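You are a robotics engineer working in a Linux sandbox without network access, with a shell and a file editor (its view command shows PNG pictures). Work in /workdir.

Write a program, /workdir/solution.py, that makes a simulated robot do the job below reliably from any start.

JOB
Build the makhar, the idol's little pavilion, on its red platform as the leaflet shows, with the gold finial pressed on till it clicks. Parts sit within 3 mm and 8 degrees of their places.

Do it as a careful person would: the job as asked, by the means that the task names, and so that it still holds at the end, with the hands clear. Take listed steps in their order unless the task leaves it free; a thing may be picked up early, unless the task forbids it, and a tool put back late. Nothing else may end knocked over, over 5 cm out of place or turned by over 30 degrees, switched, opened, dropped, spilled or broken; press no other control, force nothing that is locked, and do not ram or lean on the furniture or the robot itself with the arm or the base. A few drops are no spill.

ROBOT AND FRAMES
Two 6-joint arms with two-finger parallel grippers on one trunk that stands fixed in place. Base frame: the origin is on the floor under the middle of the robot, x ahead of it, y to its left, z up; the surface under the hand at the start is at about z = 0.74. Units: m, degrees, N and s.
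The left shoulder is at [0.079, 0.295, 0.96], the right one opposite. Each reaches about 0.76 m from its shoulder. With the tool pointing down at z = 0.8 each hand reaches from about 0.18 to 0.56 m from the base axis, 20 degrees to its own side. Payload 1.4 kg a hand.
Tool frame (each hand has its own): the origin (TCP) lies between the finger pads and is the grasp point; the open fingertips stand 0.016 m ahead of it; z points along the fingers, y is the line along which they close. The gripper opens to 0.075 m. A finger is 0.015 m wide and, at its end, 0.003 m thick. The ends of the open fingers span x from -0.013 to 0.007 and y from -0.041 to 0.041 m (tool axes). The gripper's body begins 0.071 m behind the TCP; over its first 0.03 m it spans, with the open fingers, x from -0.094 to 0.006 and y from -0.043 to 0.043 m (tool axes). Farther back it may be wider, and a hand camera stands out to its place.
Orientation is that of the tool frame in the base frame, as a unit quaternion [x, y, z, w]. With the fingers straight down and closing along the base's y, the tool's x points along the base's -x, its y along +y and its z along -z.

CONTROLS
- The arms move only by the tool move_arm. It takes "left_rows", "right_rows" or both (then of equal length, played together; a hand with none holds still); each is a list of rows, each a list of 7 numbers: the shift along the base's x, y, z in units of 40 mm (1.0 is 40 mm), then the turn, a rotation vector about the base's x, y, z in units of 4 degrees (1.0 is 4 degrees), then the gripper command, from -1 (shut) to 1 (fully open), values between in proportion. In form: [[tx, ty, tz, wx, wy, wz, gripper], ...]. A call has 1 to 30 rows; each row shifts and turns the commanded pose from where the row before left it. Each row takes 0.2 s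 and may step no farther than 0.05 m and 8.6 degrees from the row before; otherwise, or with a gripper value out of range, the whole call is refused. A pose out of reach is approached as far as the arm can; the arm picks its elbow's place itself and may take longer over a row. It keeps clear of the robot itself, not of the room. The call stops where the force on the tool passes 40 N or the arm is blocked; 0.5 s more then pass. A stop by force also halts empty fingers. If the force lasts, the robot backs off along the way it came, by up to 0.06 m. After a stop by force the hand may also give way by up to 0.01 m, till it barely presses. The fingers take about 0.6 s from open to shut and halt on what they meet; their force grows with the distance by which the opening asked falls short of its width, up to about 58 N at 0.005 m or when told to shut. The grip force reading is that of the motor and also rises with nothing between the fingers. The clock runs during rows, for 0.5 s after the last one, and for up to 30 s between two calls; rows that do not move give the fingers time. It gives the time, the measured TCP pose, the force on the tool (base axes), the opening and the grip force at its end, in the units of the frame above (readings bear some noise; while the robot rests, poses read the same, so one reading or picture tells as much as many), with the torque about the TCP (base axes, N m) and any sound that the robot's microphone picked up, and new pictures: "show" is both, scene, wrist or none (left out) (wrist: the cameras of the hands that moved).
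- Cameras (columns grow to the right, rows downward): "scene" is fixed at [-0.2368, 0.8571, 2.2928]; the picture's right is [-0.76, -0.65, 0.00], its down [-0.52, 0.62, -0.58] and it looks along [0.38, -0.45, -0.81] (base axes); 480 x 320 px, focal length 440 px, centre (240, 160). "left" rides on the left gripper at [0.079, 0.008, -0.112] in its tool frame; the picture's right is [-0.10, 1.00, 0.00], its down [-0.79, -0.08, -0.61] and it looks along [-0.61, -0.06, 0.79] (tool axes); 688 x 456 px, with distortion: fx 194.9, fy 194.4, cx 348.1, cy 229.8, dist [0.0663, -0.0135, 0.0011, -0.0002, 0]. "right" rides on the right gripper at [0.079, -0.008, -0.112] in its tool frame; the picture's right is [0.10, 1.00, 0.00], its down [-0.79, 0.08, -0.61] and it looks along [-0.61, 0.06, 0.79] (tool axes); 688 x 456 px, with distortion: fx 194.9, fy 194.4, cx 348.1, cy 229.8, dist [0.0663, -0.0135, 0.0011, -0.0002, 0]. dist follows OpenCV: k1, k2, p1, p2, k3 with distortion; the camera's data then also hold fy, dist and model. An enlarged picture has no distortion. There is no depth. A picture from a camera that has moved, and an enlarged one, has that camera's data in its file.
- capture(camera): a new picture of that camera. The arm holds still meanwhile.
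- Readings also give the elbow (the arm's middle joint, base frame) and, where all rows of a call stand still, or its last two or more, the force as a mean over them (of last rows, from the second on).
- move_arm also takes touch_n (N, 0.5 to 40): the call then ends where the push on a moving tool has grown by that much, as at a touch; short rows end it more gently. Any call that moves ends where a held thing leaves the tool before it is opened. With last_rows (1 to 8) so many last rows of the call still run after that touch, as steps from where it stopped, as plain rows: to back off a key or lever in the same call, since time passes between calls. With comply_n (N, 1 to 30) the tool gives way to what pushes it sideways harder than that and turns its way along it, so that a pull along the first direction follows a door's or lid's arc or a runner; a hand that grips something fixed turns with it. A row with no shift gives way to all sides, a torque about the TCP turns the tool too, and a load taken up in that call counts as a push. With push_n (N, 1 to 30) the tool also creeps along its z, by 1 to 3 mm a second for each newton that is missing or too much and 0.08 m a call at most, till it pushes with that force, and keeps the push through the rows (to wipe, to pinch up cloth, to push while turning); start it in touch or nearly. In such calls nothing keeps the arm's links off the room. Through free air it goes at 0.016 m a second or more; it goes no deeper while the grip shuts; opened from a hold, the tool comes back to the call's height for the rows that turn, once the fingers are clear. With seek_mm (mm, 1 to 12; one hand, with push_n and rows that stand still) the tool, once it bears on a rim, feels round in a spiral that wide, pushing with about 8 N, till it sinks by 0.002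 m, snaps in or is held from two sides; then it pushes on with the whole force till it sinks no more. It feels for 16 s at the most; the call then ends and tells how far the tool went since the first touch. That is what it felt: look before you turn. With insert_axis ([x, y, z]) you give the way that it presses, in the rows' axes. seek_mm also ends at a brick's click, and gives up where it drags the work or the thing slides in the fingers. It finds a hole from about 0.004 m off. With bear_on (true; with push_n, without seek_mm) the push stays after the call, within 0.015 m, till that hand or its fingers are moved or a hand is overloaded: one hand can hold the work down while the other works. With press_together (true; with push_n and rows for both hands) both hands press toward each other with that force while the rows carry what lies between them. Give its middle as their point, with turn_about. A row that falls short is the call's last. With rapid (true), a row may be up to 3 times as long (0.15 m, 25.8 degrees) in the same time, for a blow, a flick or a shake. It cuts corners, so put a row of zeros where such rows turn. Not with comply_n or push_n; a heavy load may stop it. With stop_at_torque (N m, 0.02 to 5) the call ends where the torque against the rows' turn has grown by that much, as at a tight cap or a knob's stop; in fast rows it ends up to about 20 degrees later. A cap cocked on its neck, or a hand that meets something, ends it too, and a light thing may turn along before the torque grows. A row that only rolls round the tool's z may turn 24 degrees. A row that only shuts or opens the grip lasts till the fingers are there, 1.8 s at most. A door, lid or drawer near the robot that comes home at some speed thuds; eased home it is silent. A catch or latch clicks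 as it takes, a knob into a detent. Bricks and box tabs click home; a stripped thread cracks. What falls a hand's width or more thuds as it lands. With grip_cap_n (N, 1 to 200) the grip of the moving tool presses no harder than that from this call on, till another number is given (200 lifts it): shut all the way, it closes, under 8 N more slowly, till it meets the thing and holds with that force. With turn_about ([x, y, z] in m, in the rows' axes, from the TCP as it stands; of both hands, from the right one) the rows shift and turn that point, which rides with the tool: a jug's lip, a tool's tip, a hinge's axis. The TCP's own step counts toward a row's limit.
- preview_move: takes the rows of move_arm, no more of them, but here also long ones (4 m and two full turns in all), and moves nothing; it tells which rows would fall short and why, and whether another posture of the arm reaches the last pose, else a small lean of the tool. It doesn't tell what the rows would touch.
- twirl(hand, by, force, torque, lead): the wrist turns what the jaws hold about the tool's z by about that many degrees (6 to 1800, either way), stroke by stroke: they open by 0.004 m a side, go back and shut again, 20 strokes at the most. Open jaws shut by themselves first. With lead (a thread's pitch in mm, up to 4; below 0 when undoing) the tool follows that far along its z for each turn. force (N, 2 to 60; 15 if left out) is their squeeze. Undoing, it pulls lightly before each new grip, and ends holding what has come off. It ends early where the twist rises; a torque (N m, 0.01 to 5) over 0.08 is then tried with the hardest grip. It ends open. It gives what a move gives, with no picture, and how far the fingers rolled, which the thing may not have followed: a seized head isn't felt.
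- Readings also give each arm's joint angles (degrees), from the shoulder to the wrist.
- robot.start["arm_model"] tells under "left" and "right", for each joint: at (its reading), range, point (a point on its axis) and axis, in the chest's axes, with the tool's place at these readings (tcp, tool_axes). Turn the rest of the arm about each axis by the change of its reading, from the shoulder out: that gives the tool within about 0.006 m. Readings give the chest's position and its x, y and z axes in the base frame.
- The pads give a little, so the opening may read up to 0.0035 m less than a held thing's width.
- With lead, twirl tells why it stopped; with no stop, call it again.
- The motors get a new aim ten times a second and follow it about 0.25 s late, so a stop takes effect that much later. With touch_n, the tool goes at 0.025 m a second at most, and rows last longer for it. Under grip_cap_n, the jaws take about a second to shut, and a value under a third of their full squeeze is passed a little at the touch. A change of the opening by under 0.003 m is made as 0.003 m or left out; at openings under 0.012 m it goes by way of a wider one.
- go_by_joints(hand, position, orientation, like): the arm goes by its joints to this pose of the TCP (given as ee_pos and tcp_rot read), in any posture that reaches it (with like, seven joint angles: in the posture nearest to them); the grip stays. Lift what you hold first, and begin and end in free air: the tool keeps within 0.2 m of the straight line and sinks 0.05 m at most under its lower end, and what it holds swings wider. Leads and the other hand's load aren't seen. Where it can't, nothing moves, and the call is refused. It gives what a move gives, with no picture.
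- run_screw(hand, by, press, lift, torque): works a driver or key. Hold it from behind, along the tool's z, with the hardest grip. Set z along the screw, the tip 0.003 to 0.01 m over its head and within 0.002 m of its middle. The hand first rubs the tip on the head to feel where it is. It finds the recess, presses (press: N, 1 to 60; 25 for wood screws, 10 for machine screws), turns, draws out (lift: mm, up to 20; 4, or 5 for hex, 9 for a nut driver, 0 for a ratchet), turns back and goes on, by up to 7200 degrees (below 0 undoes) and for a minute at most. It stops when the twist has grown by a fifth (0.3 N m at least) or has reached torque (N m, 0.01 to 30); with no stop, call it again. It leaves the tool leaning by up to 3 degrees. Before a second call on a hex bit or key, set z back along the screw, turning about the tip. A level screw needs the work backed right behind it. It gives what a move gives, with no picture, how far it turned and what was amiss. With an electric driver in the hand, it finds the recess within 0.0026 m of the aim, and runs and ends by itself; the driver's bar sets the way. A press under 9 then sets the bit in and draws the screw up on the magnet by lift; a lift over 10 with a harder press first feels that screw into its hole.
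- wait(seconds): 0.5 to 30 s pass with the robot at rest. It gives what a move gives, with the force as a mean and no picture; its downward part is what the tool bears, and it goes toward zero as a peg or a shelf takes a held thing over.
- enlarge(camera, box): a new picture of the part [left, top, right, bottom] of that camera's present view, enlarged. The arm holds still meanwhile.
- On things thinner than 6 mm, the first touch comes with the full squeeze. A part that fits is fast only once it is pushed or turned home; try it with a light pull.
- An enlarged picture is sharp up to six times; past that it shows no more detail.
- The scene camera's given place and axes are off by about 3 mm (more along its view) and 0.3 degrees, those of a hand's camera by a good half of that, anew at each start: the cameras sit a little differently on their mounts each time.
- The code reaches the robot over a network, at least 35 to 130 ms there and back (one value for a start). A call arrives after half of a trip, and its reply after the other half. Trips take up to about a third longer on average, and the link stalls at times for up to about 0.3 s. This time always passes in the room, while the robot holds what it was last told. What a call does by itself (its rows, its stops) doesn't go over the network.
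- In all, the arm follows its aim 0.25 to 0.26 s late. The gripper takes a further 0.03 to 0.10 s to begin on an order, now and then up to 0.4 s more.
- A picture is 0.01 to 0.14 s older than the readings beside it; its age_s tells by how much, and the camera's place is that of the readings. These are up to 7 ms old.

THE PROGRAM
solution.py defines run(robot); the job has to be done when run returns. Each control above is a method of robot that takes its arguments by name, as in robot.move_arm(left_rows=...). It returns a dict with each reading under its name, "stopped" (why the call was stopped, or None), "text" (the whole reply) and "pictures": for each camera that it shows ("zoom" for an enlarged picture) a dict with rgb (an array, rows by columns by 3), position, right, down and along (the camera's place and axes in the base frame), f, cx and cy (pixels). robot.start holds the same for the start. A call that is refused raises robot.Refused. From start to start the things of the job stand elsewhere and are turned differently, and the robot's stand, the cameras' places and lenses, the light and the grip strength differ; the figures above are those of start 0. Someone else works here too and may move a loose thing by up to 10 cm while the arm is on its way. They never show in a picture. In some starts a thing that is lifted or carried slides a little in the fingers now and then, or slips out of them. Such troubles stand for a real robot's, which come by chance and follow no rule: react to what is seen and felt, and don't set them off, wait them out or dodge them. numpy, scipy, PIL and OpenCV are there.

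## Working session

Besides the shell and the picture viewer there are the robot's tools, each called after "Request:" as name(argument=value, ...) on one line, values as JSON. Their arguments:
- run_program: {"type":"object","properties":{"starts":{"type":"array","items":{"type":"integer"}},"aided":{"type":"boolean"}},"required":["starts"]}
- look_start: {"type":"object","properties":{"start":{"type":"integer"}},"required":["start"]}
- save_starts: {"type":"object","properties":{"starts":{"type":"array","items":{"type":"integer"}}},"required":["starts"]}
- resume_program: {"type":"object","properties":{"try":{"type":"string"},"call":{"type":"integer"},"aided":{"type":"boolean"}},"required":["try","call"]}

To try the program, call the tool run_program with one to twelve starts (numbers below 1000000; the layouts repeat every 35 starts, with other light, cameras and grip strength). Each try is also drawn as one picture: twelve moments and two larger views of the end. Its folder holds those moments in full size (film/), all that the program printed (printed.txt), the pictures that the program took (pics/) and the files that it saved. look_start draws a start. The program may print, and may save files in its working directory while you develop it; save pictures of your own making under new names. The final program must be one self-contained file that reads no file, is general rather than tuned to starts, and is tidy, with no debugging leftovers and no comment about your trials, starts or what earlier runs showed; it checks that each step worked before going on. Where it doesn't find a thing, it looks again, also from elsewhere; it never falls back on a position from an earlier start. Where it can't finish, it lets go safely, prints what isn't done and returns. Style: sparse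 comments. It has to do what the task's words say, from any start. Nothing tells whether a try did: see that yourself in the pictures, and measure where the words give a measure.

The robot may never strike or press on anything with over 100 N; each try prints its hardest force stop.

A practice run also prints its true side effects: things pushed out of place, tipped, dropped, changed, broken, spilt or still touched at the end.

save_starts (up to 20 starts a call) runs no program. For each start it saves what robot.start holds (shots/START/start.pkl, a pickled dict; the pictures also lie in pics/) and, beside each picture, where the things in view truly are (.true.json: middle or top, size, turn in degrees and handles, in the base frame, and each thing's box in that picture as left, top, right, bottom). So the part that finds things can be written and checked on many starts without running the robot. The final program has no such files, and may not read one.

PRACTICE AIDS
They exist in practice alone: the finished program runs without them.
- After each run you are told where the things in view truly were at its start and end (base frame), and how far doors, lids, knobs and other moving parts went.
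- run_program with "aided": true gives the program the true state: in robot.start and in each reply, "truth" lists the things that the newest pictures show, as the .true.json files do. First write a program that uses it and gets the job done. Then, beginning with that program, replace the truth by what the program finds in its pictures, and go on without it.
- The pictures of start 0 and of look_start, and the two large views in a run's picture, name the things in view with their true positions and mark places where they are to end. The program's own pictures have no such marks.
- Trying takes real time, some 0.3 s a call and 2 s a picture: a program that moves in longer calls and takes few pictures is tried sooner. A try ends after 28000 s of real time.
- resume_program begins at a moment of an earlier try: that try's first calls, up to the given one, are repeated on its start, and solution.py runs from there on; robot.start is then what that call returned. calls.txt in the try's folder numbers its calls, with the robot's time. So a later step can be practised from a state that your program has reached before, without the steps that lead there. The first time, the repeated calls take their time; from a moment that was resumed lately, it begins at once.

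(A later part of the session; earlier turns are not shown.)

```bash
cd /workdir; cat src/job.py
```

```text
from plans import *


def drawn_back(T, distance=FAR):
    return shifted(T, -distance * T[:3, 2])


def aligned(shape, T, like):
    """The pose T, turned by the symmetry that brings it nearest to `like`."""
    if shape.round:
        x = like[:3, 0] @ T[:3, :3]
        return T @ pose(yaw=np.arctan2(x[1], x[0]))
    turned = T @ symmetries(shape)
    return turned[(turned[:, :3, :3] * like[:3, :3]).sum((1, 2)).argmax()]


def offset(shape, T, wanted):
    """How far a pose is from the wanted one, in mm and degrees."""
    d = difference(wanted, wanted[:3, 3], aligned(shape, T, wanted))
    return np.array([norm(d[:3]) / MM, deg(norm(d[3:]))])


class Builder:
    def __init__(self, robot):
        self.world = World()
        self.arms = Arms(robot, self.world)
        self.eyes, self.planner = Eyes(self.arms), Planner(self.world)
        self.hands = list(self.world.hands.values())
        self.goals = [Goal(name, at, *rest) for name, places, *rest in STEPS for at in places]

    @property
    def platform(self):
        for body in self.world.named("platform"):
            return body
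        raise Trouble("the platform wasn't found")

    @property
    def clicked(self):
        """Whether the catch was heard to take, and not to let go since."""
        return any(sound in self.arms.heard.split("pop")[-1] for sound in ("snap", "click"))

    def goals_for(self, name):
        return [goal for goal in self.goals if goal.name == name]

    def guides(self, goal):
        """The bodies that a part goes on to, and where it meets them in the platform's frame."""
        if goal.local[2, 3] < 0.1:
            return [(self.platform, np.zeros(3))]
        if goal.local[2, 3] > 0.22:
            return [(g.part, g.local[:3, 3]) for g in self.goals_for("roof")]
        return [(g.part, g.local[:3, 3]) for g in self.goals_for("pillar")
                if (abs(apply(inv(goal.local), g.local[:3, 3])) < SHAPES[goal.name].hi)[:2].all()]

    def seat(self, goal):
        """Where a part belongs, given how its pins really stand."""
        T, height = self.platform.T, goal.local[2, 3] + goal.depth
        lean = [apply(body.T, (height - foot[2]) * UP) - apply(T, [*foot[:2], height]) for body, foot in self.guides(goal)]
        return shifted(T @ goal.local, np.mean(lean, 0) * [1, 1, 0])

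    def sits(self, part, goal):
        return not part.misses and (offset(part.shape, part.T, self.seat(goal)) < (3 + goal.proud / MM, 7)).all()

    def pick(self, part, move):
        hand, arms, world = self.world.hands[move.hand], self.arms, self.world
        grasp, giver = inv(move.T) @ move.tool, part.parent if part.parent in self.hands else None

        def target():
            return aligned(part.shape, part.T, move.T) @ grasp

        note("PICK", part.name, hand.name, move.site.kind, move.tool[:3, 3], "lean %.0f" % deg(np.arccos(-move.tool[2, 2])), "grasp", grasp[:3, 3] / MM, grasp[:3, 2])  # dev
        hand.jaw = arms.roomy(hand, target(), part, move.opening)
        arms.go(hand, drawn_back(target(), max(FAR, arms.stand_off(hand, target(), part))), target())
        try:
            for k, distance in enumerate((0.018, 0, 0)):
                if k == 2 and arms.miss(hand, target()).max() < 0.004:
                    break
                if self.eyes.look(hand, part) is False and not giver:
                    raise Trouble(f"the {part.name} isn't where it was")
                if part.parent is None:
                    world.rest(part)
                if not giver and (offset(part.shape, part.T, move.T) > (9, 15)).any():
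                    raise Trouble(f"the {part.name} has moved")
                if k == 1:
                    arms.settle(hand, drawn_back(target(), 0.018), (2.5, 3), tries=2)
                arms.step(hand, drawn_back(target(), distance))
            if arms.miss(hand, target()).max() < 0.008:
                arms.settle(hand, target(), (1.3, 1.5), tries=3)
                arms.settle(hand, target(), (3, 3), tries=1)
            if arms.miss(hand, target()).max() > 0.004:
                raise Trouble(f"the fingers don't get round the {part.name}")
            arms.grip(hand, 0)
            note("WIDTH %.1f for %.1f" % (hand.width / MM, move.width / MM))  # dev
            if not -0.005 < hand.width - move.width < 0.003 or hand.width < 0.003:
                raise Trouble(f"the grip on the {part.name} failed")
        except Trouble:
            world.shake(part, 2)
            hand.drag = np.zeros(6)
            self.back_off(hand, part, move.opening)
            raise
        T = aligned(part.shape, part.T, move.T)
        world.clamp(part, hand, apply(T, move.contact), T[:3, :3] @ move.axis)
        if giver:
            giver.load = None
            self.back_off(giver, part, giver.width + 0.014)
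        elif move.site.rise:
            arms.slide(hand, shifted(hand.T, move.site.rise * UP))
        world.shake(part, 0.7)
        self.eyes.look(hand, part)
        note("HELD", offset(part.shape, part.local, inv(grasp)), "width %.1f" % (hand.width / MM))  # dev
        if gaps(carry(tool_balls(hand.width), hand.T), [(part.shape, part.T)], floor=0).min() > 0.003:
            self.let_go(hand)
            raise Trouble(f"the {part.name} stayed behind")

    def back_off(self, hand, part, opening):
        self.arms.grip(hand, self.arms.roomy(hand, hand.T, part, opening))
        self.arms.slide(hand, drawn_back(hand.T, self.arms.stand_off(hand, hand.T, part)))

    def let_go(self, hand, parent=None):
        self.arms.relax(hand)
        part, hand.load = hand.load, None
        self.world.attach(part, parent)
        self.world.loosen(part, loose(1.5, 3))
        self.back_off(hand, part, hand.width + 0.014)

    def lower(self, hand, tool_at, height, forces=(2.5,)):
        """Goes down from a height till the part bears. Returns how far that was above the pose `tool_at(0)`."""
        def above():
            return hand.T[2, 3] - tool_at(0)[2, 3]

        while height > 0:
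            height = min(above(), height - 0.016 if height > 0.021 else 0.004 if height > 0.009 else -0.001)
            self.arms.step(hand, tool_at(height), touching=True)
            for force in forces:
                if above() > max(height + 0.004 * (height > 0), 0.0006 * force - MM):
                    self.arms.bear(hand, tool_at(above() - MM), force, 0.5)
            if above() > height + 0.005:
                break
        return above()

    def put_down(self, hand, move):
        part = hand.load

        def tool_at(height):
            return shifted(aligned(part.shape, move.T, move.tool @ part.local), height * UP) @ inv(part.local)

        note("DOWN", part.name, hand.name, move.T[:3, 3], move.T[:3, 2])  # dev
        self.arms.go(hand, tool_at(move.site.rise), move.tool, drawn_back(move.tool))
        self.world.shake(part, 0.5)
        for body in (self.platform, part):
            self.eyes.look(hand, body)
        self.lower(hand, tool_at, move.site.rise)
        self.let_go(hand)
        self.eyes.look(hand, part)
        self.world.rest(part)

    def post_observer(self, hand, bodies, tools, unlike=()):
        """Brings the other hand's camera to where it can watch this hand work at some poses."""
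        observer, now = self.world.other(hand), hand.T
        hand.T = tools[0]
        swept = self.arms.balls(hand, np.array([*tools, now])) + [0, 0, 0, 0.009]
        T = self.eyes.viewpoint(observer, bodies, 30, [hand.camera[:3, 3], *unlike], keep_off=swept)[1]
        hand.T = now
        note("OBSERVER", None if T is None else T[:3, 3])  # dev
        self.eyes.visit(observer, T)

    def watch(self, hand, bodies):
        for watcher in (hand, self.world.other(hand)):
            for body in bodies:
                self.eyes.look(watcher, body)
        if self.platform.doubtful:
            raise Trouble("the platform isn't where it was")

    def insert(self, hand, goal, move):
        part, arms, world = hand.load, self.arms, self.world
        guides, tried = [body for body, _ in self.guides(goal)], []

        def tool_at(height):
            T = aligned(part.shape, self.seat(goal), move.tool @ part.local)
            return shifted(T, height * self.platform.T[:3, 2]) @ inv(part.local)

        note("INSERT", part.name, hand.name, goal.local[:3, 3], "lean %.0f" % deg(np.arccos(-move.tool[2, 2])), deg(joints(hand.root, move.tool)))  # dev
        tools = [tool_at(goal.depth + 0.005), tool_at(goal.depth + 0.04), tool_at(0), drawn_back(tool_at(0))]
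        self.post_observer(hand, [part] + guides, tools)
        if self.eyes.look(world.other(hand), self.platform) is False:
            raise Trouble("the platform isn't where it was")
        arms.go(hand, tool_at(goal.depth + 0.018))
        for attempt in range(6):
            if attempt % 2 == 0:
                self.post_observer(hand, [part] + guides, tools, tried)
                tried.append(world.other(hand).camera[:3, 3])
            world.shake(part, 0.5)
            self.watch(hand, guides + [part])
            stretched = hand.joints_for(tool_at(goal.depth + 0.004), 2)[2] < rad(20)
            if stretched or part.misses > 1 or norm(rotvec(tool_at(0)[:3, :3].T @ move.tool[:3, :3])) > rad(8):
                raise Trouble(f"the {part.name} has shifted in the fingers")
            try:
                if self.enter(hand, goal, guides, tool_at):
                    break
            except Trouble:
                arms.slide(hand, tool_at(goal.depth + 0.01), touching=True)
                raise
            arms.slide(hand, tool_at(goal.depth + 0.004), touching=True)
        else:
            raise Trouble(f"the {part.name} won't go in")
        note("SEATED", difference(hand.T, part.T[:3, 3], tool_at(0)) * np.repeat([-1000, -57.3], 3))  # dev
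        self.let_go(hand, self.platform)
        self.verify(hand, part, goal)

    def enter(self, hand, goal, guides, tool_at):
        """Lines the held part up over its place and lets it down. Returns whether it went all the way."""
        part, arms = hand.load, self.arms
        ends = [way * 0.85 * part.shape.hi[0] * (not part.shape.round and part.name != "seat") * X for way in (-1, 1)]

        def above():
            return part.T[2, 3] - self.seat(goal)[2, 3]

        far = arms.miss(hand, tool_at(goal.depth + 0.004)).max() > 0.008
        arms.settle(hand, tool_at(goal.depth + 0.004), (goal.slack, 1.8), apply(part.local, ends))
        if far:
            self.watch(hand, guides[:2] + [part])
            arms.settle(hand, tool_at(goal.depth + 0.004), (goal.slack, 1.8), apply(part.local, ends))
        note("HOVER", difference(hand.T, part.T[:3, 3], tool_at(goal.depth)) * np.repeat([-1000, -57.3], 3), "sd", np.sqrt(np.diag(self.world.spread(part, guides[0], part.T[:3, 3])))[:3] / MM)  # dev
        arms.heard = ""
        arms.step(hand, tool_at(goal.depth - 0.006), touching=True)
        for force in (1.5, 2, 2.5, 4) if len(guides) == 1 else (2, 2.5):
            if above() > goal.depth - 0.0045:
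                back = np.clip((self.seat(goal) - part.T)[:3, 3] * [0.5, 0.5, 0], -MM, MM)
                arms.step(hand, shifted(tool_at(above() - MM), back), touching=True)
            if above() > goal.depth - 0.0045:
                arms.bear(hand, tool_at(above() - MM), force, 0.6)
        note("ENTRY", difference(hand.T, part.T[:3, 3], tool_at(goal.depth)) * np.repeat([-1000, -57.3], 3))  # dev
        if above() < goal.depth - 0.0045:
            self.lower(hand, tool_at, above(), (2.5, 5))
        if above() >= 0.003 + goal.proud: note("BLOCKED %.1f of %.1f" % (above() / MM, goal.depth / MM))  # dev
        return above() < 0.003 + goal.proud

    def verify(self, hand, part, goal):
        """Checks that a part that was let go sits in its place, if need be from more sides."""
        goal.part, part.placed = None, False
        self.watch(hand, [self.platform, part])
        for _ in range(2):
            if not self.sits(part, goal):
                self.world.shake(part, 1.5)
                watcher = self.eyes.approach(part, 25)
                for body in dict.fromkeys([self.platform, *dict(self.guides(goal)), part]):
                    self.eyes.look(watcher, body)
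        note("PLACED", part.name, offset(part.shape, part.local, goal.local), difference(goal.local, goal.local[:3, 3], aligned(part.shape, part.local, goal.local)) * np.repeat([1000, 57.3], 3), part.misses)  # dev
        if not self.sits(part, goal) and not (goal.proud and self.clicked):
            raise Trouble(f"the {part.name} doesn't sit right")
        goal.part, part.placed = part, True

    def press(self, goal):
        """Takes a new hold of the finial and presses it down, harder and harder, till it clicks."""
        part, move = goal.part, self.planner.pressing(goal.part)
        if move is None:
            raise Trouble(f"the {goal.name} is out of reach")
        hand = self.world.hands[move.hand]

        def home():
            return aligned(part.shape, self.seat(goal), part.T) @ inv(part.local)

        hand.shunned.append(move.tool)
        self.pick(part, move)
        try:
            for force in range(6, 34, 3):
                self.arms.bear(hand, home(), force)
                if self.clicked or self.arms.miss(hand, home())[0] > 0.008:
                    break
            for force in (0.5 * force, 2):
                self.arms.bear(hand, home(), force)
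        finally:
            note("CLICK", self.clicked)  # dev
            self.let_go(hand, self.platform)
        self.verify(hand, part, goal)

    def straighten(self, goal):
        """Nudges a panel upright that leans in its slot."""
        panel, arms = goal.part, self.arms
        for attempt in range(5):
            self.eyes.confirm(self.eyes.approach(panel, 50), [self.platform, panel])
            sides = symmetries(panel.shape)
            leans = deg((self.seat(goal) @ sides)[:, :3, 1] @ panel.T[:3, 2])
            note("LEAN %.1f" % leans[0], "foot %.1f" % ((inv(self.seat(goal)) @ panel.T)[1, 3] / MM), panel.misses)  # dev
            if not self.sits(panel, goal):
                self.verify(self.hands[0], panel, goal)
                continue
            move = leans.max() > 1.2 + 0.25 * attempt and self.planner.nudging(panel, self.seat(goal) @ sides[leans.argmax()])
            if not move:
                return
            self.checkpoint("nudge")  # dev
            hand = self.world.hands[move.hand]

            def beside(distance):
                return self.seat(goal) @ sides[leans.argmax()] @ pose(distance * Y) @ inv(move.T) @ move.tool

            hand.jaw = 0
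            arms.go(hand, drawn_back(beside(0.02)), move.tool)
            self.watch(hand, [self.platform, panel])
            arms.slide(hand, beside(0.02))
            arms.settle(hand, beside(0.014), (2, 1.5), tries=3)
            for _ in range(3):
                if gaps(carry(tool_balls(0.0), hand.T), [(panel.shape, self.seat(goal))]).min() > 0.0017:
                    arms.step(hand, beside(0.0005), pace=0.0005)
            arms.step(hand, beside(0.02), touching=True, pace=0.004)
            arms.slide(hand, drawn_back(hand.T, arms.stand_off(hand, hand.T, panel)))

    def make_room(self):
        """Slides the bare platform a few centimetres by its peg, if a part couldn't be reached otherwise."""
        platform, arms = self.platform, self.arms
        leg = self.planner.towing(self.goals, platform)
        note("REHEARSE", [(g.name[:3], round(float(c), 1)) for g, c in self.planner.now.items() if c > 2], leg and leg[1].T[:3, 3] - platform.T[:3, 3])  # dev
        if leg is None:
            return
        hand = self.world.hands[leg[0].hand]
        try:
            self.pick(platform, leg[0])
            target = shifted(hand.T, (leg[1].T - platform.T)[:3, 3] * [1, 1, 0])
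            for force in range(2, 10):
                way = (target - hand.T)[:3, 3] * [1, 1, 0]
                if way @ unit((leg[1].T - leg[0].T)[:3, 3]) > 0.002:
                    arms.bear(hand, target, force, way=unit(way))
        finally:
            if hand.load:
                self.let_go(hand)
            level = pose([*platform.T[:2, 3], TABLE], yaw=np.arctan2(platform.T[1, 0], platform.T[0, 0]))
            self.world.put(platform, level, loose([5, 5, 0.2], [0.1, 0.1, 4]))
        self.eyes.look(hand, platform)
        self.eyes.look(self.eyes.approach(platform), platform)

    def roll_clear(self, name):
        """Rolls parts that lie too close to an edge for a finger away from it, between the open fingertips."""
        for part in [b for b in self.world.named(name) if b.parent is None and not b.misses]:
            move = self.planner.rolling(part)
            if move:
                hand = self.world.hands[move.hand]
                hand.jaw = move.opening
                hand.shunned.append(move.tool)
                note("ROLL", name, hand.name, self.planner.roomier(part) / MM, move.tool[:3, 3], move.tool[:3, 2], (move.T - part.T)[2, 3] / MM)  # dev
                self.arms.go(hand, drawn_back(move.tool), move.tool)
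                before = part.centre
                if self.eyes.look(hand, part) and norm(part.centre - before) < 0.009:
                    self.arms.slide(hand, shifted(move.tool, part.centre - before))
                    self.arms.settle(hand, shifted(move.tool, part.centre - before), (2, 1.5), tries=3)
                    shift = self.planner.roomier(part)
                    self.arms.slide(hand, shifted(move.tool, part.centre - before + shift + 0.0035 * unit(shift)), touching=True)
                    self.world.put(part, shifted(part.T, shift), loose([4, 4, 1], [5, 5, 15]))
                    self.back_off(hand, part, move.opening)
                    self.eyes.inspect(part)

    def checkpoint(self, *words):  # dev
        pass  # dev

    def advance(self, goal, patience):
        """Takes the next step towards filling a goal."""
        target = self.planner.target(goal, self.platform.T)
        hand = next((h for h in self.hands if h.load), None)
        if hand:
            part = hand.load
            move = self.planner.aside(hand) if part.misses > 1 else self.planner.from_hand(hand, target, patience)
        else:
            parts = [b for b in self.world.named(goal.name) if not b.placed and not b.misses]
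            parts = [b for b in parts if self.platform in self.world.under(b.centre)] or parts
            plans = [(*self.planner.from_rest(part, target), part) for part in parts]
            _, move, part = min(plans, key=lambda plan: plan[0], default=(0, None, None))
            note("PLAN", goal.name, [round(float(p[0]), 1) for p in plans])  # dev
        if move is None:
            if not hand:
                self.roll_clear(goal.name)
            raise Trouble(f"no {goal.name} can be brought to its place")
        try:
            if not hand:
                self.pick(part, move)
            elif move.site.kind == "air":
                self.arms.go(hand, move.site.giver[1])
                self.pick(part, move)
            elif move.site.kind == "table":
                self.put_down(hand, move)
            else:
                self.insert(hand, goal, move)
        except Trouble:
            self.world.hands[move.hand].shunned.append(move.tool)
            raise

    def recover(self, name):
        """Brings what is known up to date after a step has failed."""
        world = self.world
        for hand in filter(self.arms.slipped, self.hands):
            part, hand.held = hand.load, hand.width
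            part.misses, part.views = 2, []
            if hand.width < 0.003:
                fall = part.centre[2] - world.ground(part.centre, part) - 0.02
                world.put(part, shifted(part.T, -fall * UP), loose(5, 5))
                part.misses, hand.load = 1, None
        for hand in self.hands:
            hand.astray |= abs(hand.drag).max() > rad(1.5)
            if hand.load and hand.load.misses > 1:
                self.eyes.relocate(hand.load)
        for body in world.named("platform", name):
            if (body.misses or body.hits < 2) and not body.doubtful and not body.placed:
                self.eyes.look(self.eyes.approach(body), body)
        self.eyes.take_stock("platform", name)

    def attempt(self, name, action, *arguments):
        try:
            action(*arguments)
        except Trouble as trouble:
            note("TROUBLE", trouble)  # dev
            self.recover(name)

    def fill(self, goal):
        if goal.part is None: self.checkpoint(goal.name)  # dev
        for hand in self.hands:
            hand.shunned = []
        for k in range(12):
            self.planner.ease = 0.003 * ramp(k, 1, 7)
            if goal.part is None:
                self.attempt(goal.name, self.advance, goal, 0.4 * k)
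            elif goal.proud and not self.clicked:
                self.attempt(goal.name, self.press, goal)
            else:
                return
        raise Trouble(f"the {goal.name} " + ("didn't click" if goal.part else "couldn't be put in place"))

    def build(self):
        if not self.world.bodies: self.eyes.take_stock(*KIT)  # dev
        # final: self.eyes.take_stock(*KIT)
        order, racked = [step[0] for step in STEPS], [place[0] for place in RACK_PLACES]
        self.goals.sort(key=lambda g: (order.index(g.name), (self.platform.T @ g.local)[:2, 3] @ [-1, -0.3 if g.name in racked else 0.3]))
        if not self.goals[0].part: self.checkpoint("room"); self.attempt("platform", self.make_room)  # dev
        # final: self.attempt("platform", self.make_room)
        self.attempt("finial", self.roll_clear, "finial")
        for name in order:
            if all(g.part for g in self.goals_for(name)) and name != "finial": continue  # dev
            for goal in self.goals_for(name):
                self.fill(goal)
            for panel in self.goals_for("back panel") * (name in ("back panel", "pillar", "beam", "finial")):
                self.attempt(panel.name, self.straighten, panel)
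                self.fill(panel)
        for goal in self.astray():
            if goal.name not in ("corner dome", "finial"):
                raise Trouble(f"the {goal.name} no longer sits right")
            self.recover(goal.name)
            self.fill(goal)
        self.fill(self.goals[-1])

    def astray(self):
        """Looks the finished pavilion over. Returns the goals whose parts are no longer in place."""
        doubted = self.goals
        for elevation in (30, 15, 40):
            if doubted:
                hand = self.eyes.approach(doubted[len(doubted) // 2].part, elevation, 0.27)
                self.eyes.look(hand, self.platform)
                for goal in doubted:
                    self.eyes.look(hand, goal.part)
                doubted = [goal for goal in doubted if not self.sits(goal.part, goal)]
                note("FINAL", [(g.name, g.part.misses, offset(g.part.shape, g.part.T, self.seat(g))) for g in doubted])  # dev
        for goal in doubted:
            goal.part.placed, goal.part = False, None
        return doubted

    def set_down(self, hand):
        """Lets the held part down just where it is."""
        start = hand.T
        height = (carry(self.arms.on_tool(hand), start) @ [0, 0, 1, -1]).min() - TABLE
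        with suppress(Trouble):
            self.lower(hand, lambda above: shifted(start, (above - height) * UP), height)
        self.let_go(hand)

    def leave(self):
        """Puts down what is still held and takes the hands away."""
        self.planner.ease = 0.003
        for last in (False, False, False, True):
            for hand in self.hands:
                hand.load = None if hand.width < 0.003 else hand.load
                with suppress(Trouble):
                    move = hand.load and not last and self.planner.aside(hand)
                    if move:
                        hand.shunned.append(move.tool)
                        self.put_down(hand, move)
                    elif hand.load:
                        self.eyes.visit(hand, self.arms.rest_pose(hand))
                        self.set_down(hand)
                    self.arms.park(hand)

    def run(self):
        try:
            self.build()
            print("Finished: every part is in its place and the finial clicked.")
        except Exception as trouble:
            print(f"Not finished: {trouble}. Not in place: {[goal.name for goal in self.goals if not goal.part]}")
            import traceback; note("GAVE UP" if isinstance(trouble, Trouble) else "CRASH " + traceback.format_exc())  # dev
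        self.leave()


def run(robot):
    Builder(robot).run()
```

```bash
cd /workdir; cat src/arms.py src/plans.py
```

```text
from reach import *


class Trouble(Exception):
    pass


def note(*words):  # dev
    print(note.calls + keep.shots, *words, file=note.file, flush=True)  # dev
note.file, note.calls = open("/dev/null", "w"), 0  # dev
def keep(picture, fit):  # dev
    if not keep.folder: return ""  # dev
    from draw import overlay  # dev
    keep.n += 1  # dev
    cv2.imwrite(f"{keep.folder}/{keep.n}.jpg", overlay(picture, [fit])[..., ::-1])  # dev
    keep.log.append((keep.n, picture.number, picture.T, picture.f, picture.c, fit.T, fit.quality, fit.shape.name))  # dev
    return f"#{keep.n}"  # dev
keep.folder, keep.n, keep.log, keep.shots = None, 0, [], 0  # dev


class Arms:
    """Moves the arms. Joints stick, more so under weight, so each one's command has to lead it."""

    SLACK = rad([0, -0.18, -0.08, 0, 0, 0])
    STICK, STICK_BY_LOAD = rad([0.27, 0.15, 0.25, 0.55, 0.55, 0.39]), rad([0, 0.73, 0.35, 0.24, 0.2, 0])
    STIFFNESS = np.array([80, 80, 80, 10, 10, 10])

    def __init__(self, robot, world):
        self.robot, self.world = robot, world
        self.random = np.random.default_rng(0)
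        self.reply, self.heard = robot.start, ""
        world.take(robot.start)
        for hand in world.hands.values():
            hand.aim, hand.astray, hand.drag, hand.steps = hand.read, False, np.zeros(6), 0
            hand.jaw = hand.last_jaw = OPEN

    def angles(self, hand):
        return joints(hand.base, hand.read, stretch=True)

    def lead(self, hand):
        return joints(hand.base, hand.aim, stretch=True) - self.angles(hand)

    def usual_lead(self, hand, q, way):
        return self.SLACK + (self.STICK + self.STICK_BY_LOAD * abs(hand.levers(q)[1])) * way / (abs(way) + rad(0.05))

    def call(self, control, **arguments):
        try:
            note.calls += 1  # dev
            return getattr(self.robot, control)(**arguments)
        except self.robot.Refused as refusal:
            raise Trouble(f"a move was refused: {refusal}")

    def take(self, hand, reply, aim):
        self.reply, self.heard = reply, self.heard + str(reply.get("heard", ""))
        if "heard" in reply or "reach" in reply["text"] or reply["stopped"]: note("TEXT", reply["stopped"], [l for l in reply["text"].split("\n") if not l.startswith(("left_", "right_", "chest", "time", "left joints", "right joints", "stopped"))])  # dev
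        self.world.take(reply)
        hand.aim = aim
        if reply["stopped"] or "out of reach" in reply["text"]:
            for each in self.world.hands.values() if reply["stopped"] else [hand]:
                each.aim, each.astray = each.read, True
            raise Trouble(reply["stopped"] or f"the {hand.name} arm fell short")
        for each in filter(self.slipped, self.world.hands.values()):
            raise Trouble(f"the {each.load.name} slipped")

    def slipped(self, hand):
        return hand.load is not None and hand.width < max(hand.held - 0.005, 0.003)

    def play(self, hand, aims):
        """Commands a list of tool poses, one row each. The fingers close at once, but open only in the last rows."""
        jaws = ([min(hand.jaw, hand.last_jaw)] * len(aims) + [hand.jaw] * 3)[-len(aims):]
        hand.last_jaw = hand.jaw
        for first in range(0, len(aims), 30):
            poses = [hand.aim] + aims[first:first + 30]
            steps = [difference(a, a[:3, 3], b) for a, b in zip(poses, poses[1:])]
            rows = {hand.name + "_rows": [np.r_[d[:3] / 0.04, deg(d[3:]) / 4, 2 * jaw / OPEN - 1].tolist() for d, jaw in zip(steps, jaws[first:])]}
            if len(aims) > 5 and "short" in self.call("preview_move", **rows)["text"]:
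                note("PREVIEW", self.robot.preview_move(**rows)["text"][:200]); note.calls += 1  # dev
                raise Trouble(f"the {hand.name} arm would fall short")
            self.take(hand, self.call("move_arm", **rows), poses[-1])

    def regain(self, hand):
        """After a move that was cut short, makes the commanded pose known again."""
        hand.astray, hand.drag, T = False, np.zeros(6), hand.read
        self.take(hand, self.call("go_by_joints", hand=hand.name, position=T[:3, 3].tolist(), like=list(self.reply[hand.name + "_joint angles"]),
                                  orientation=Rotation.from_matrix(T[:3, :3]).as_quat().tolist()), T)

    def rows(self, hand, corners, pace):
        """Poses along straight lines in joint space, at most `pace` metres apart."""
        poses = []
        for a, b in zip(corners, corners[1:]):
            fine = forward(hand.base, np.linspace(a, b, 9))
            shift = norm(np.diff(fine[:, :3, 3], axis=0), axis=1).max()
            angle = norm(rotvec(fine[1:, :3, :3] @ fine[:-1, :3, :3].transpose(0, 2, 1)), axis=1).max()
            n = 1 + int(8 * max(shift / pace, angle / rad(7.5)))
            poses += list(forward(hand.base, np.linspace(a, b, n + 1)[1:]))
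        return poses

    def grip(self, hand, opening):
        hand.jaw = opening
        self.play(hand, [hand.aim] * 2)

    def step(self, hand, T, touching=False, pace=0.008):
        """One short move towards the true tool pose T. In free air, what it misses by is learnt as drag."""
        if self.miss(hand, T).max() > 0.06:
            raise Trouble(f"the {hand.name} hand is far off its way")
        q, lead = self.angles(hand), self.lead(hand)
        d = hand.joints_for(T) - q
        ahead = self.usual_lead(hand, q, d) + hand.drag
        self.play(hand, self.rows(hand, [q + lead, q + ahead + 0.15 * d], 0.03) + self.rows(hand, [q + ahead + 0.15 * d, q + ahead + d], pace))
        if not touching:
            hand.steps += 1
            blur = np.linalg.pinv(hand.levers(q)[0])[:, :3] * MM / rad(1)
            surprise = np.linalg.solve(np.eye(6) + blur @ blur.T, self.lead(hand) - ahead)
            hand.drag = np.clip(hand.drag + max(0.25, 0.6 / hand.steps) * surprise, -rad(2.5), rad(2.5))
        note("STEP", hand.name, int(touching), *np.r_[deg(q), deg(lead), deg(ahead), deg(d), deg(self.angles(hand) - q)].round(3), "|", difference(T, T[:3, 3], hand.T) * np.repeat([1000, 57.3], 3))  # dev

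    def miss(self, hand, T, points=((0, 0, 0),)):
        """How far points in the tool's frame are from where T puts them: across and up."""
        d = apply(hand.T, points) - apply(T, points)
        return np.array([norm(d[:, :2], axis=1).max(), abs(d[:, 2]).max()])

    def settle(self, hand, T, within, points=((0, 0, 0),), tries=5, touching=False):
        """Steps until the miss is within so many mm, asking a little less each time."""
        for attempt in range(tries):
            if (self.miss(hand, T, points) < np.array(within) * MM * (1 + 0.15 * attempt)).all():
                break
            self.step(hand, T, touching)

    def slide(self, hand, T, touching=False):
        """Goes along a straight line to T, correcting after each stride."""
        start = hand.T
        d = difference(start, start[:3, 3], T)
        n = 1 + int(norm(d[:3]) / (0.017 if touching else 0.027))
        for k in range(1, n + 1):
            self.step(hand, moved(start, start[:3, 3], d * k / n), touching)

    def bear(self, hand, T, force, stir=0.0, way=-UP):
        """Aims so far beyond the tool pose T that the held part presses on with a force, stirring it sideways."""
        q, arm = hand.joints_for(T), T[:3, :3] @ hand.load.local[:3, 3]
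        forces = stir * np.vstack([spokes(5), spokes(5)[::-1], 0 * UP])[0 if stir else -1:] + force * way
        give = np.hstack([forces, np.cross(arm, forces)]) @ hand.levers(q)[0] / self.STIFFNESS
        aims = np.clip(q + self.SLACK + hand.drag + give, LOW, HIGH)
        self.play(hand, self.rows(hand, [self.angles(hand) + self.lead(hand), *aims], 0.014))
        note("BEAR", hand.name, force, difference(T, T[:3, 3], hand.T) * np.repeat([1000, 57.3], 3), self.reply[hand.name + "_ft_force"], "w %.1f" % (hand.width / MM))  # dev

    def relax(self, hand):
        q = self.angles(hand)
        self.play(hand, self.rows(hand, [q + self.lead(hand), q + self.SLACK], 0.02))

    def on_tool(self, hand):
        balls = tool_balls(hand.width)
        return balls if hand.load is None else np.vstack([balls, carry(part_balls(hand.load.shape), hand.load.local)])

    def balls(self, hand, T=None):
        return arm_balls(hand.root, joints(hand.root, hand.T if T is None else T, stretch=True), self.on_tool(hand))

    def route(self, hand):
        return Route(hand.root, self.on_tool(hand), self.world.things(hand.load), self.balls(self.world.other(hand)))

    def stand_off(self, hand, T, part):
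        """How far to keep back from the tool pose T: clear of the part that is held there, if there is room."""
        distances = np.arange(8) * 0.01
        tools = shifted(T, -distances[:, None] * T[:3, 2])
        q = joints(hand.root, tools, stretch=True)
        gap = self.route(hand).gaps(q)[0][:, 2 * len(FINGER):].min(1)
        near = gaps(carry(tool_balls(0.0), tools), [(part.shape, part.T)], floor=0).min(1) < 0.024
        farther = (distances <= FAR) | near & (gap > 0.008) & (strain(q) < np.inf)
        return distances[np.cumprod(farther & (gap >= min(gap[0], 0))).sum() - 1]

    def roomy(self, hand, T, part, opening):
        """An opening of the fingers at T that is wider than the given one, as far as there is room."""
        openings = np.minimum(opening + np.array([0, 0.008, 0.016]), OPEN)
        tools = shifted(T, -np.linspace(0, FAR, 3)[:, None, None] * T[:3, 2])
        gap = gaps(carry(tool_balls(openings), tools), self.world.things(part), self.balls(self.world.other(hand))).min(0)
        return openings[np.cumprod((gap > np.minimum(gap[0] - 0.3 * MM, 0.008)).all(1)).sum() - 1]

    def travel(self, hand, T):
        """Goes to T by a way that keeps clear of everything known."""
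        ends = joints(hand.root, np.array([hand.T, T]), stretch=True)
        route = self.route(hand)
        for route.care in (1, 0.7, 0.5, 0.35, 0.25):
            path = route.find(*ends, self.random, round(120 / route.care))
            if path:
                break
        else:
            raise Trouble(f"no free way for the {hand.name} arm")
        corners = [self.angles(hand) + self.lead(hand)]
        for a, b in zip(path, path[1:]):
            corners += [hand.joints_for(forward(hand.root, q)) for q in np.linspace(a, b, 2 + int(abs(b - a).max() / rad(30)))[1:]]
        last = corners[-1] - corners[-2]
        corners[-1] = corners[-1] + self.usual_lead(hand, corners[-1], 0.1 * last) + hand.drag * (hand.load is not None)
        corners.insert(-1, corners[-1] - 0.2 * last)
        hand.drag, hand.steps = hand.drag * (0.3 if hand.load is None else 0.8), 0
        self.play(hand, self.rows(hand, corners[:-1], 0.03 * route.care) + self.rows(hand, corners[-2:], 0.012))
        note("TRAVEL", hand.name, len(path), T[:3, 3], difference(T, T[:3, 3], hand.T) * np.repeat([1000, 57.3], 3), "care", route.care)  # dev
        if hand.astray:
            self.regain(hand)

    def rest_pose(self, hand):
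        side = np.sign(hand.base[1])
        return tool_pose([0.26, side * 0.44, 1.03], side * rad(20), rad(10))

    def park(self, hand):
        if norm(self.rest_pose(hand)[:3, 3] - hand.T[:3, 3]) > 0.03:
            self.travel(hand, self.rest_pose(hand))

    def go(self, hand, T, *later):
        """Travels to T, after moving the other arm away if it is in the way there or at later poses."""
        other = self.world.other(hand)
        if other.load is None:
            if gaps(self.balls(hand, np.array([T, *later])), [], self.balls(other), floor=0).min() < 0.035:
                self.park(other)
            elif self.route(hand).find(*joints(hand.root, np.array([hand.T, T]), stretch=True), self.random, 16) is None:
                self.park(other)
        self.travel(hand, T)
from eyes import *
from copy import deepcopy

# the leaflet's steps: part, its places on the platform, height, heading, how deep it goes on
STEPS = [("seat", [PEG_AT], DECK, 0, 10), ("railing", [(-78, 0), (78, 0)], DECK - 12, 90, 12), ("back panel", [(0, 55)], DECK - 12, 0, 12),
         ("pillar", POSTS, DECK, 0, 16.8), ("beam", [(-78, 0), (78, 0)], 178, 90, 45), ("arch", [(0, 55), (0, -55)], 190, 0, 33),
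         ("roof", [(0, 0)], 202, 0, 21), ("corner dome", POSTS, 208, 0, 15), ("orange dome", [(0, 0)], 228, 0, 58),
         ("green dome", [(0, 0)], 252, 0, 34), ("finial", [(0, 0)], 274, 0, 12)]


class Goal:
    def __init__(self, name, at, z, yaw, depth):
        self.name, self.local, self.depth = name, pose(np.r_[at, z] * MM, yaw=rad(yaw)), depth * MM
        self.part, self.slack = None, 0.7 if name in ("railing", "back panel") else 1.0
        self.proud = 0.004 * (name == "finial")  # so far it may stand above its place until it is pressed


class Planner:
    """Chooses hands and grasps, with a stop on the table or a handover where one grasp won't do."""

    def __init__(self, world):
        self.world, self.ease = world, 0.0

    def rated(self, site, shape, grasps, ease=0.0):
        return site.rate(shape, grasps, list(self.world.hands.values()), self.ease + ease)

    def target(self, goal, platform):
        return Site("goal", platform @ goal.local, goal.depth + 0.015)

    def clearings(self, part):
        """A few level, empty spots to put a part down on."""
        front = max(b.T[0, 3] for b in self.world.named("rack", "board")) - 0.2
        spots = np.stack(grid(np.arange(front + part.shape.radius, 0.56, 0.015), np.arange(-0.6, 0.6, 0.015), 0), 1)
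        room = np.full(len(spots), 0.08)
        for body in self.world.bodies:
            local = apply(inv(body.T), spots + body.centre[2] * UP)
            outside = np.maximum(body.shape.lo - local, local - body.shape.hi)
            if body is not part:
                room = np.minimum(room, (abs(outside[:, :2].max(1)) + 0.015 if body.name == "board" else outside.max(1)) - part.shape.radius)
        found = {(norm(spots[:, :2] - [0.36, y], axis=1) - 2 * room + (room < 0.022)).argmin() for y in (0, 0.14, -0.14)}
        return [spots[k] + self.world.ground(spots[k], part) * UP for k in found if room[k] > 0.022]

    def stops(self, part):
        sites, shape = [], part.shape
        for spot in self.clearings(part):
            for k, T in enumerate(shape.rests):
                feet = apply(T, shape.corners)
                steady = np.ptp(feet[feet[:, 2] < 0.3 * MM], axis=0)[:2].min() > apply(T, shape.middle)[2]
                if steady or shape.round and k == len(shape.rests) - 1:
                    for yaw in np.arange(0, 360 if k else 360 / len(symmetries(shape)), 45):
                        sites.append(Site("table", pose(spot, yaw=rad(yaw)) @ T, 0.03, 2 if steady else 4))
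        return sites

    def handovers(self, part, grasps, holds, things):
        """Sites at which the other hand can take a part from one of the holds (cost, hand, grasp, width, pick)."""
        sites = []
        for cost, hand, grasp, width, pick in holds:
            side = np.sign(hand.base[1])
            x, z, yaw, lean, roll = grid((0.3, 0.38, 0.46), (0.92, 1.02, 1.12), (-20, -50, -80), (20, 50, 85), (-80, -40, 0, 40, 80))
            tools = tool_pose((0, 0, 0), side * rad(yaw), rad(lean)) @ turn(UP, roll)
            tools = shifted(tools, np.stack([x, 0 * x, z], 1) - tools[:, :3, :3] @ apply(inv(grasp), part.shape.centre))
            q = joints(hand.root, np.stack([tools, shifted(tools, -FAR * tools[:, :3, 2])], 1))
            effort, seen = strain(q).mean(1), set()
            on_tool = np.vstack([tool_balls(min(width + 0.013, OPEN)), carry(part_balls(part.shape), inv(grasp))])
            for k in np.argsort(effort):
                kind = yaw[k], lean[k], roll[k]
                if effort[k] < 1 and kind not in seen and len(seen) < 60 / len(holds) and gaps(arm_balls(hand.root, q[k], on_tool), things).min() > 0.03:
                    seen.add(kind)
                    site = Site("air", tools[k] @ inv(grasp), 0, cost + effort[k] + 2.5)
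                    site.hands, site.giver = [self.world.other(hand).name], (pick, tools[k])
                    site.others = arm_balls(hand.root, q[k], on_tool[:len(TOOL)]).reshape(-1, 4) + [0, 0, 0, 0.004]
                    sites.append(self.rated(site, part.shape, grasps))
        return sites

    def onward(self, part, sources, target, things, best=(np.inf, [])):
        """The cheapest chain from some sites to the target, with up to two stops on the table."""
        best, stops = min(best, cheapest_chain([sources, [target]], things, best[0]), key=lambda found: found[0]), []
        for count in (1, 2):
            if best[0] > min(site.extra for site in sources) + 3.5 * count:
                stops = stops or [self.rated(site, part.shape, target.grasps) for site in self.stops(part)]
                best = min(best, cheapest_chain([sources] + [stops] * count + [[target]], things, best[0]), key=lambda found: found[0])
        return best

    def from_rest(self, part, target):
        """The cost of bringing a lying or standing part to the target, and the first grasp."""
        things, grasps = self.world.things(part), grasps_of(part.shape)
        self.rated(target, part.shape, grasps)
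        rise = target.rise if norm(part.T[:3, 3] - target.T[:3, 3]) < target.rise else 0.03
        skews = [0, -12, 12, -24, 24] if not part.parent or part.T[2, 2] < 0.98 else [0, -8, 8] if part.name in ("arch", "beam") else [0]
        cost, first = np.inf, None
        for ways in ([(0, 0, 0.013)], [(abs(skew) / 8 + extra, skew, gape) for skew in skews for extra, gape in ((0, 0.013), (1, 0.007))]):
            sources = [self.rated(Site("rest", part.T, rise, *way), part.shape, grasps) for way in ways]
            sources = [site for site in sources if self.holds(site, things, 1)]
            if not sources:
                continue
            cost, legs = self.onward(part, sources, target, things)
            self.legs = legs  # dev
            first = legs[0][0] if legs else None
            holds = [hold for site in sources for hold in self.holds(site, things)] if cost > 4 and part.shape.radius > 0.035 else []
            if holds:
                airs = self.handovers(part, grasps, sorted(holds, key=lambda hold: hold[0])[:6], things)
                cost, legs = self.onward(part, airs, target, things, (cost, [])) if airs else (cost, [])
                first = legs[0][0].site.giver[0] if legs else first
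                self.legs = legs or self.legs  # dev
            if first:
                break
        return cost, first

    def roomier(self, part):
        """The sideways shift that takes a small lying part clear of what it lies against."""
        if part.name not in ("finial", "corner dome") or abs(part.T[2, 2]) > 0.7:
            return np.zeros(3)
        things, balls = self.world.things(part, *self.world.under(part.centre)), carry(part_balls(part.shape), part.T)
        shifts = np.outer(sorted(np.arange(-7, 8) * 0.002, key=abs), unit(np.cross(part.T[:3, 2], UP)))
        room = np.minimum(gaps(balls + np.pad(shifts, ((0, 0), (0, 1)))[:, None], things, floor=0).min(1), 0.012)
        return shifts[room.argmax() if room[0] < min(0.007, room.max() - 0.003) else 0]

    def rolling(self, part):
        """A high, loose hold of a part that can be kept while it is rolled clear."""
        shift, grasps = self.roomier(part), grasps_of(part.shape)
        for lift in (0.004, 0.007, 0.01, 0.013) if shift.any() else ():
            sites = [[self.rated(Site("table", shifted(part.T, lift * UP + d), 0, gape=0.007), part.shape, grasps)] for d in (0, shift)]
            for take, _ in cheapest_chain(sites, self.world.things(part))[1]:
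                return take
        return None

    def nudging(self, panel, upright):
        """A pose of the shut fingertips that pushes back a panel that leans to the +y side of its upright pose."""
        sites = [self.rated(Site("rest", upright @ pose(d * Y), 0, gape=0), panel.shape, touches_of(panel.shape)) for d in (0, 0.02)]
        for site in sites:
            site.cost[:, :, 1:] = np.inf
        return next((touch for touch, _ in cheapest_chain([sites[:1], sites[1:]], self.world.things(panel))[1]), None)

    def pressing(self, part):
        """A way to take hold of a seated part with the wrist nearly over it."""
        site = self.rated(Site("rest", shifted(part.T, -0.003 * UP), 0), part.shape, grasps_of(part.shape))
        h, g, s = np.nonzero(site.cost < np.inf)
        site.cost[h, g, s] += 25 * norm((site.tools(g, s)[:, :3, :3] @ [CRANK, 0, HAND + WRIST])[:, :2], axis=1)
        return next((hold[-1] for hold in self.holds(site, self.world.things(part))), None)

    def holds(self, site, things, count=6):
        """A few good and unlike ways to pick a part up."""
        found, extra = [], np.tile(site.grasps.costs, (2, 1))
        while len(found) < count:
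            total = site.cost.min(2) + extra
            h, g = np.unravel_index(total.argmin(), total.shape)
            if total[h, g] == np.inf:
                break
            if site.settle(h, g, extra[h], things):
                pick, tools = Move(site, h, g), site.grasps.tools
                found.append((total[h, g] + site.extra, self.world.hands[pick.hand], tools[g], pick.width, pick))
                extra[h, norm((tools - tools[g]) * [1, 1, 1, 30], axis=(1, 2)) < 0.9] = np.inf
        return found

    def leaving(self, hand, site):
        """The cost of leaving the held part at a site, and the move for it."""
        part, h = hand.load, HANDS.index(hand.name)
        site = self.rated(site.for_hand(hand.name), part.shape, Grasps([inv(part.local)], [None], [hand.width + MM], [0]), 0.002)
        while site.cost.min() < np.inf and not site.settle(h, 0, np.zeros(1), self.world.things(part)):
            pass
        return site.cost.min(), Move(site, h, 0)

    def aside(self, hand):
        """A move that lays the held part down: in a steady pose, or else just as it hangs."""
        part, anyhow = hand.load, []
        balls = np.vstack([tool_balls(hand.width), carry(part_balls(part.shape), part.local)])
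        for spot, lean in [(spot, lean) for spot in self.clearings(part) for lean in range(-30, 60, 15)]:
            tool = tool_pose(spot, np.arctan2(*(spot - hand.base)[1::-1]), rad(lean))
            middle, lowest = apply(tool @ part.local, part.shape.centre), (carry(balls, tool) @ [0, 0, 1, -1]).min()
            anyhow.append(Site("table", shifted(tool @ part.local, spot - [*middle[:2], lowest - MM]), 0.03, 10 + 300 * (middle[2] - lowest)))
        ways = [(cost + site.extra, move) for site in self.stops(part) + anyhow for cost, move in [self.leaving(hand, site)] if cost < np.inf]
        return min(ways, key=lambda way: way[0], default=(0, None))[1]

    def from_hand(self, hand, target, patience):
        """What to do with a held part: a move that leaves it somewhere, or one by which the other hand takes it."""
        cost, move = self.leaving(hand, target)
        if cost < 3.5 + patience:
            return move
        part = hand.load
        things, grasps, sources = self.world.things(part), grasps_of(part.shape), []
        for site in self.stops(part):
            effort, site.giver = self.leaving(hand, site)
            if effort < np.inf:
                site.extra += effort
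                sources.append(self.rated(site, part.shape, grasps))
        if part.shape.radius > 0.035:
            sources += self.handovers(part, grasps, [(0, hand, inv(part.local), hand.width, None)], things)
        legs = self.onward(part, sources, self.rated(target, part.shape, grasps), things, (cost - patience, []))[1] if sources else []
        if legs:
            return legs[0][0] if legs[0][0].site.kind == "air" else legs[0][0].site.giver
        return move if cost < np.inf else self.aside(hand)

    def rehearse(self, goals, T, wanted):
        """What the wanted goals would cost if all were filled in order with the platform at T, and the arms a little shorter."""
        world, costs = deepcopy(self.world, {id(shape): shape for shape in SHAPES.values()}), {}
        world.named("platform")[0].local = T
        for hand in world.hands.values():
            hand.base = hand.base - 0.012 * X
        for goal in goals:
            for part in sorted([b for b in world.named(goal.name) if not b.placed], key=lambda b: b.T[2, 2] < 0.98)[:1]:
                if goal in wanted:
                    part.local = shifted(part.local, Planner(world).roomier(part))
                    costs[goal] = min(Planner(world).from_rest(part, self.target(goal, T))[0] - 4 * (part.T[2, 2] < 0.98), 20)
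                part.parent, part.local, part.placed = None, T @ goal.local, True
        return costs

    def towing(self, goals, platform):
        """If some part is hard to reach, the two moves that slide the platform to a better place near by."""
        now, things = self.rehearse(goals, platform.T, goals), self.world.things(platform)
        hard, options = [goal for goal in now if now[goal] > 6.5], []
        self.now = now  # dev
        balls, grasps = carry(part_balls(platform.shape), platform.T), grasps_of(platform.shape)
        need = np.minimum(gaps(balls, things, floor=0) - MM, 0.006)
        for way in spokes(12) if hard else ():
            free = np.cumprod([(gaps(balls + np.r_[d * way, 0], things, floor=0) > need).all() for d in np.arange(1, 11) * 0.004]).sum()
            if free > 2:
                T = shifted(platform.T, 0.004 * free * way)
                options.append((sum(self.rehearse(goals, T, hard).values()), T))
        self.options = options  # dev
        for cost, T in sorted(options, key=lambda option: option[0])[:3]:
            if cost < sum(map(now.get, hard)) - 3 and sum(self.rehearse(goals, T, goals).values()) < sum(now.values()) - 3:
                for leg in cheapest_chain([[self.rated(Site("table", at, 0), platform.shape, grasps)] for at in (platform.T, T)], things)[1]:
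                    return leg
        return None
```

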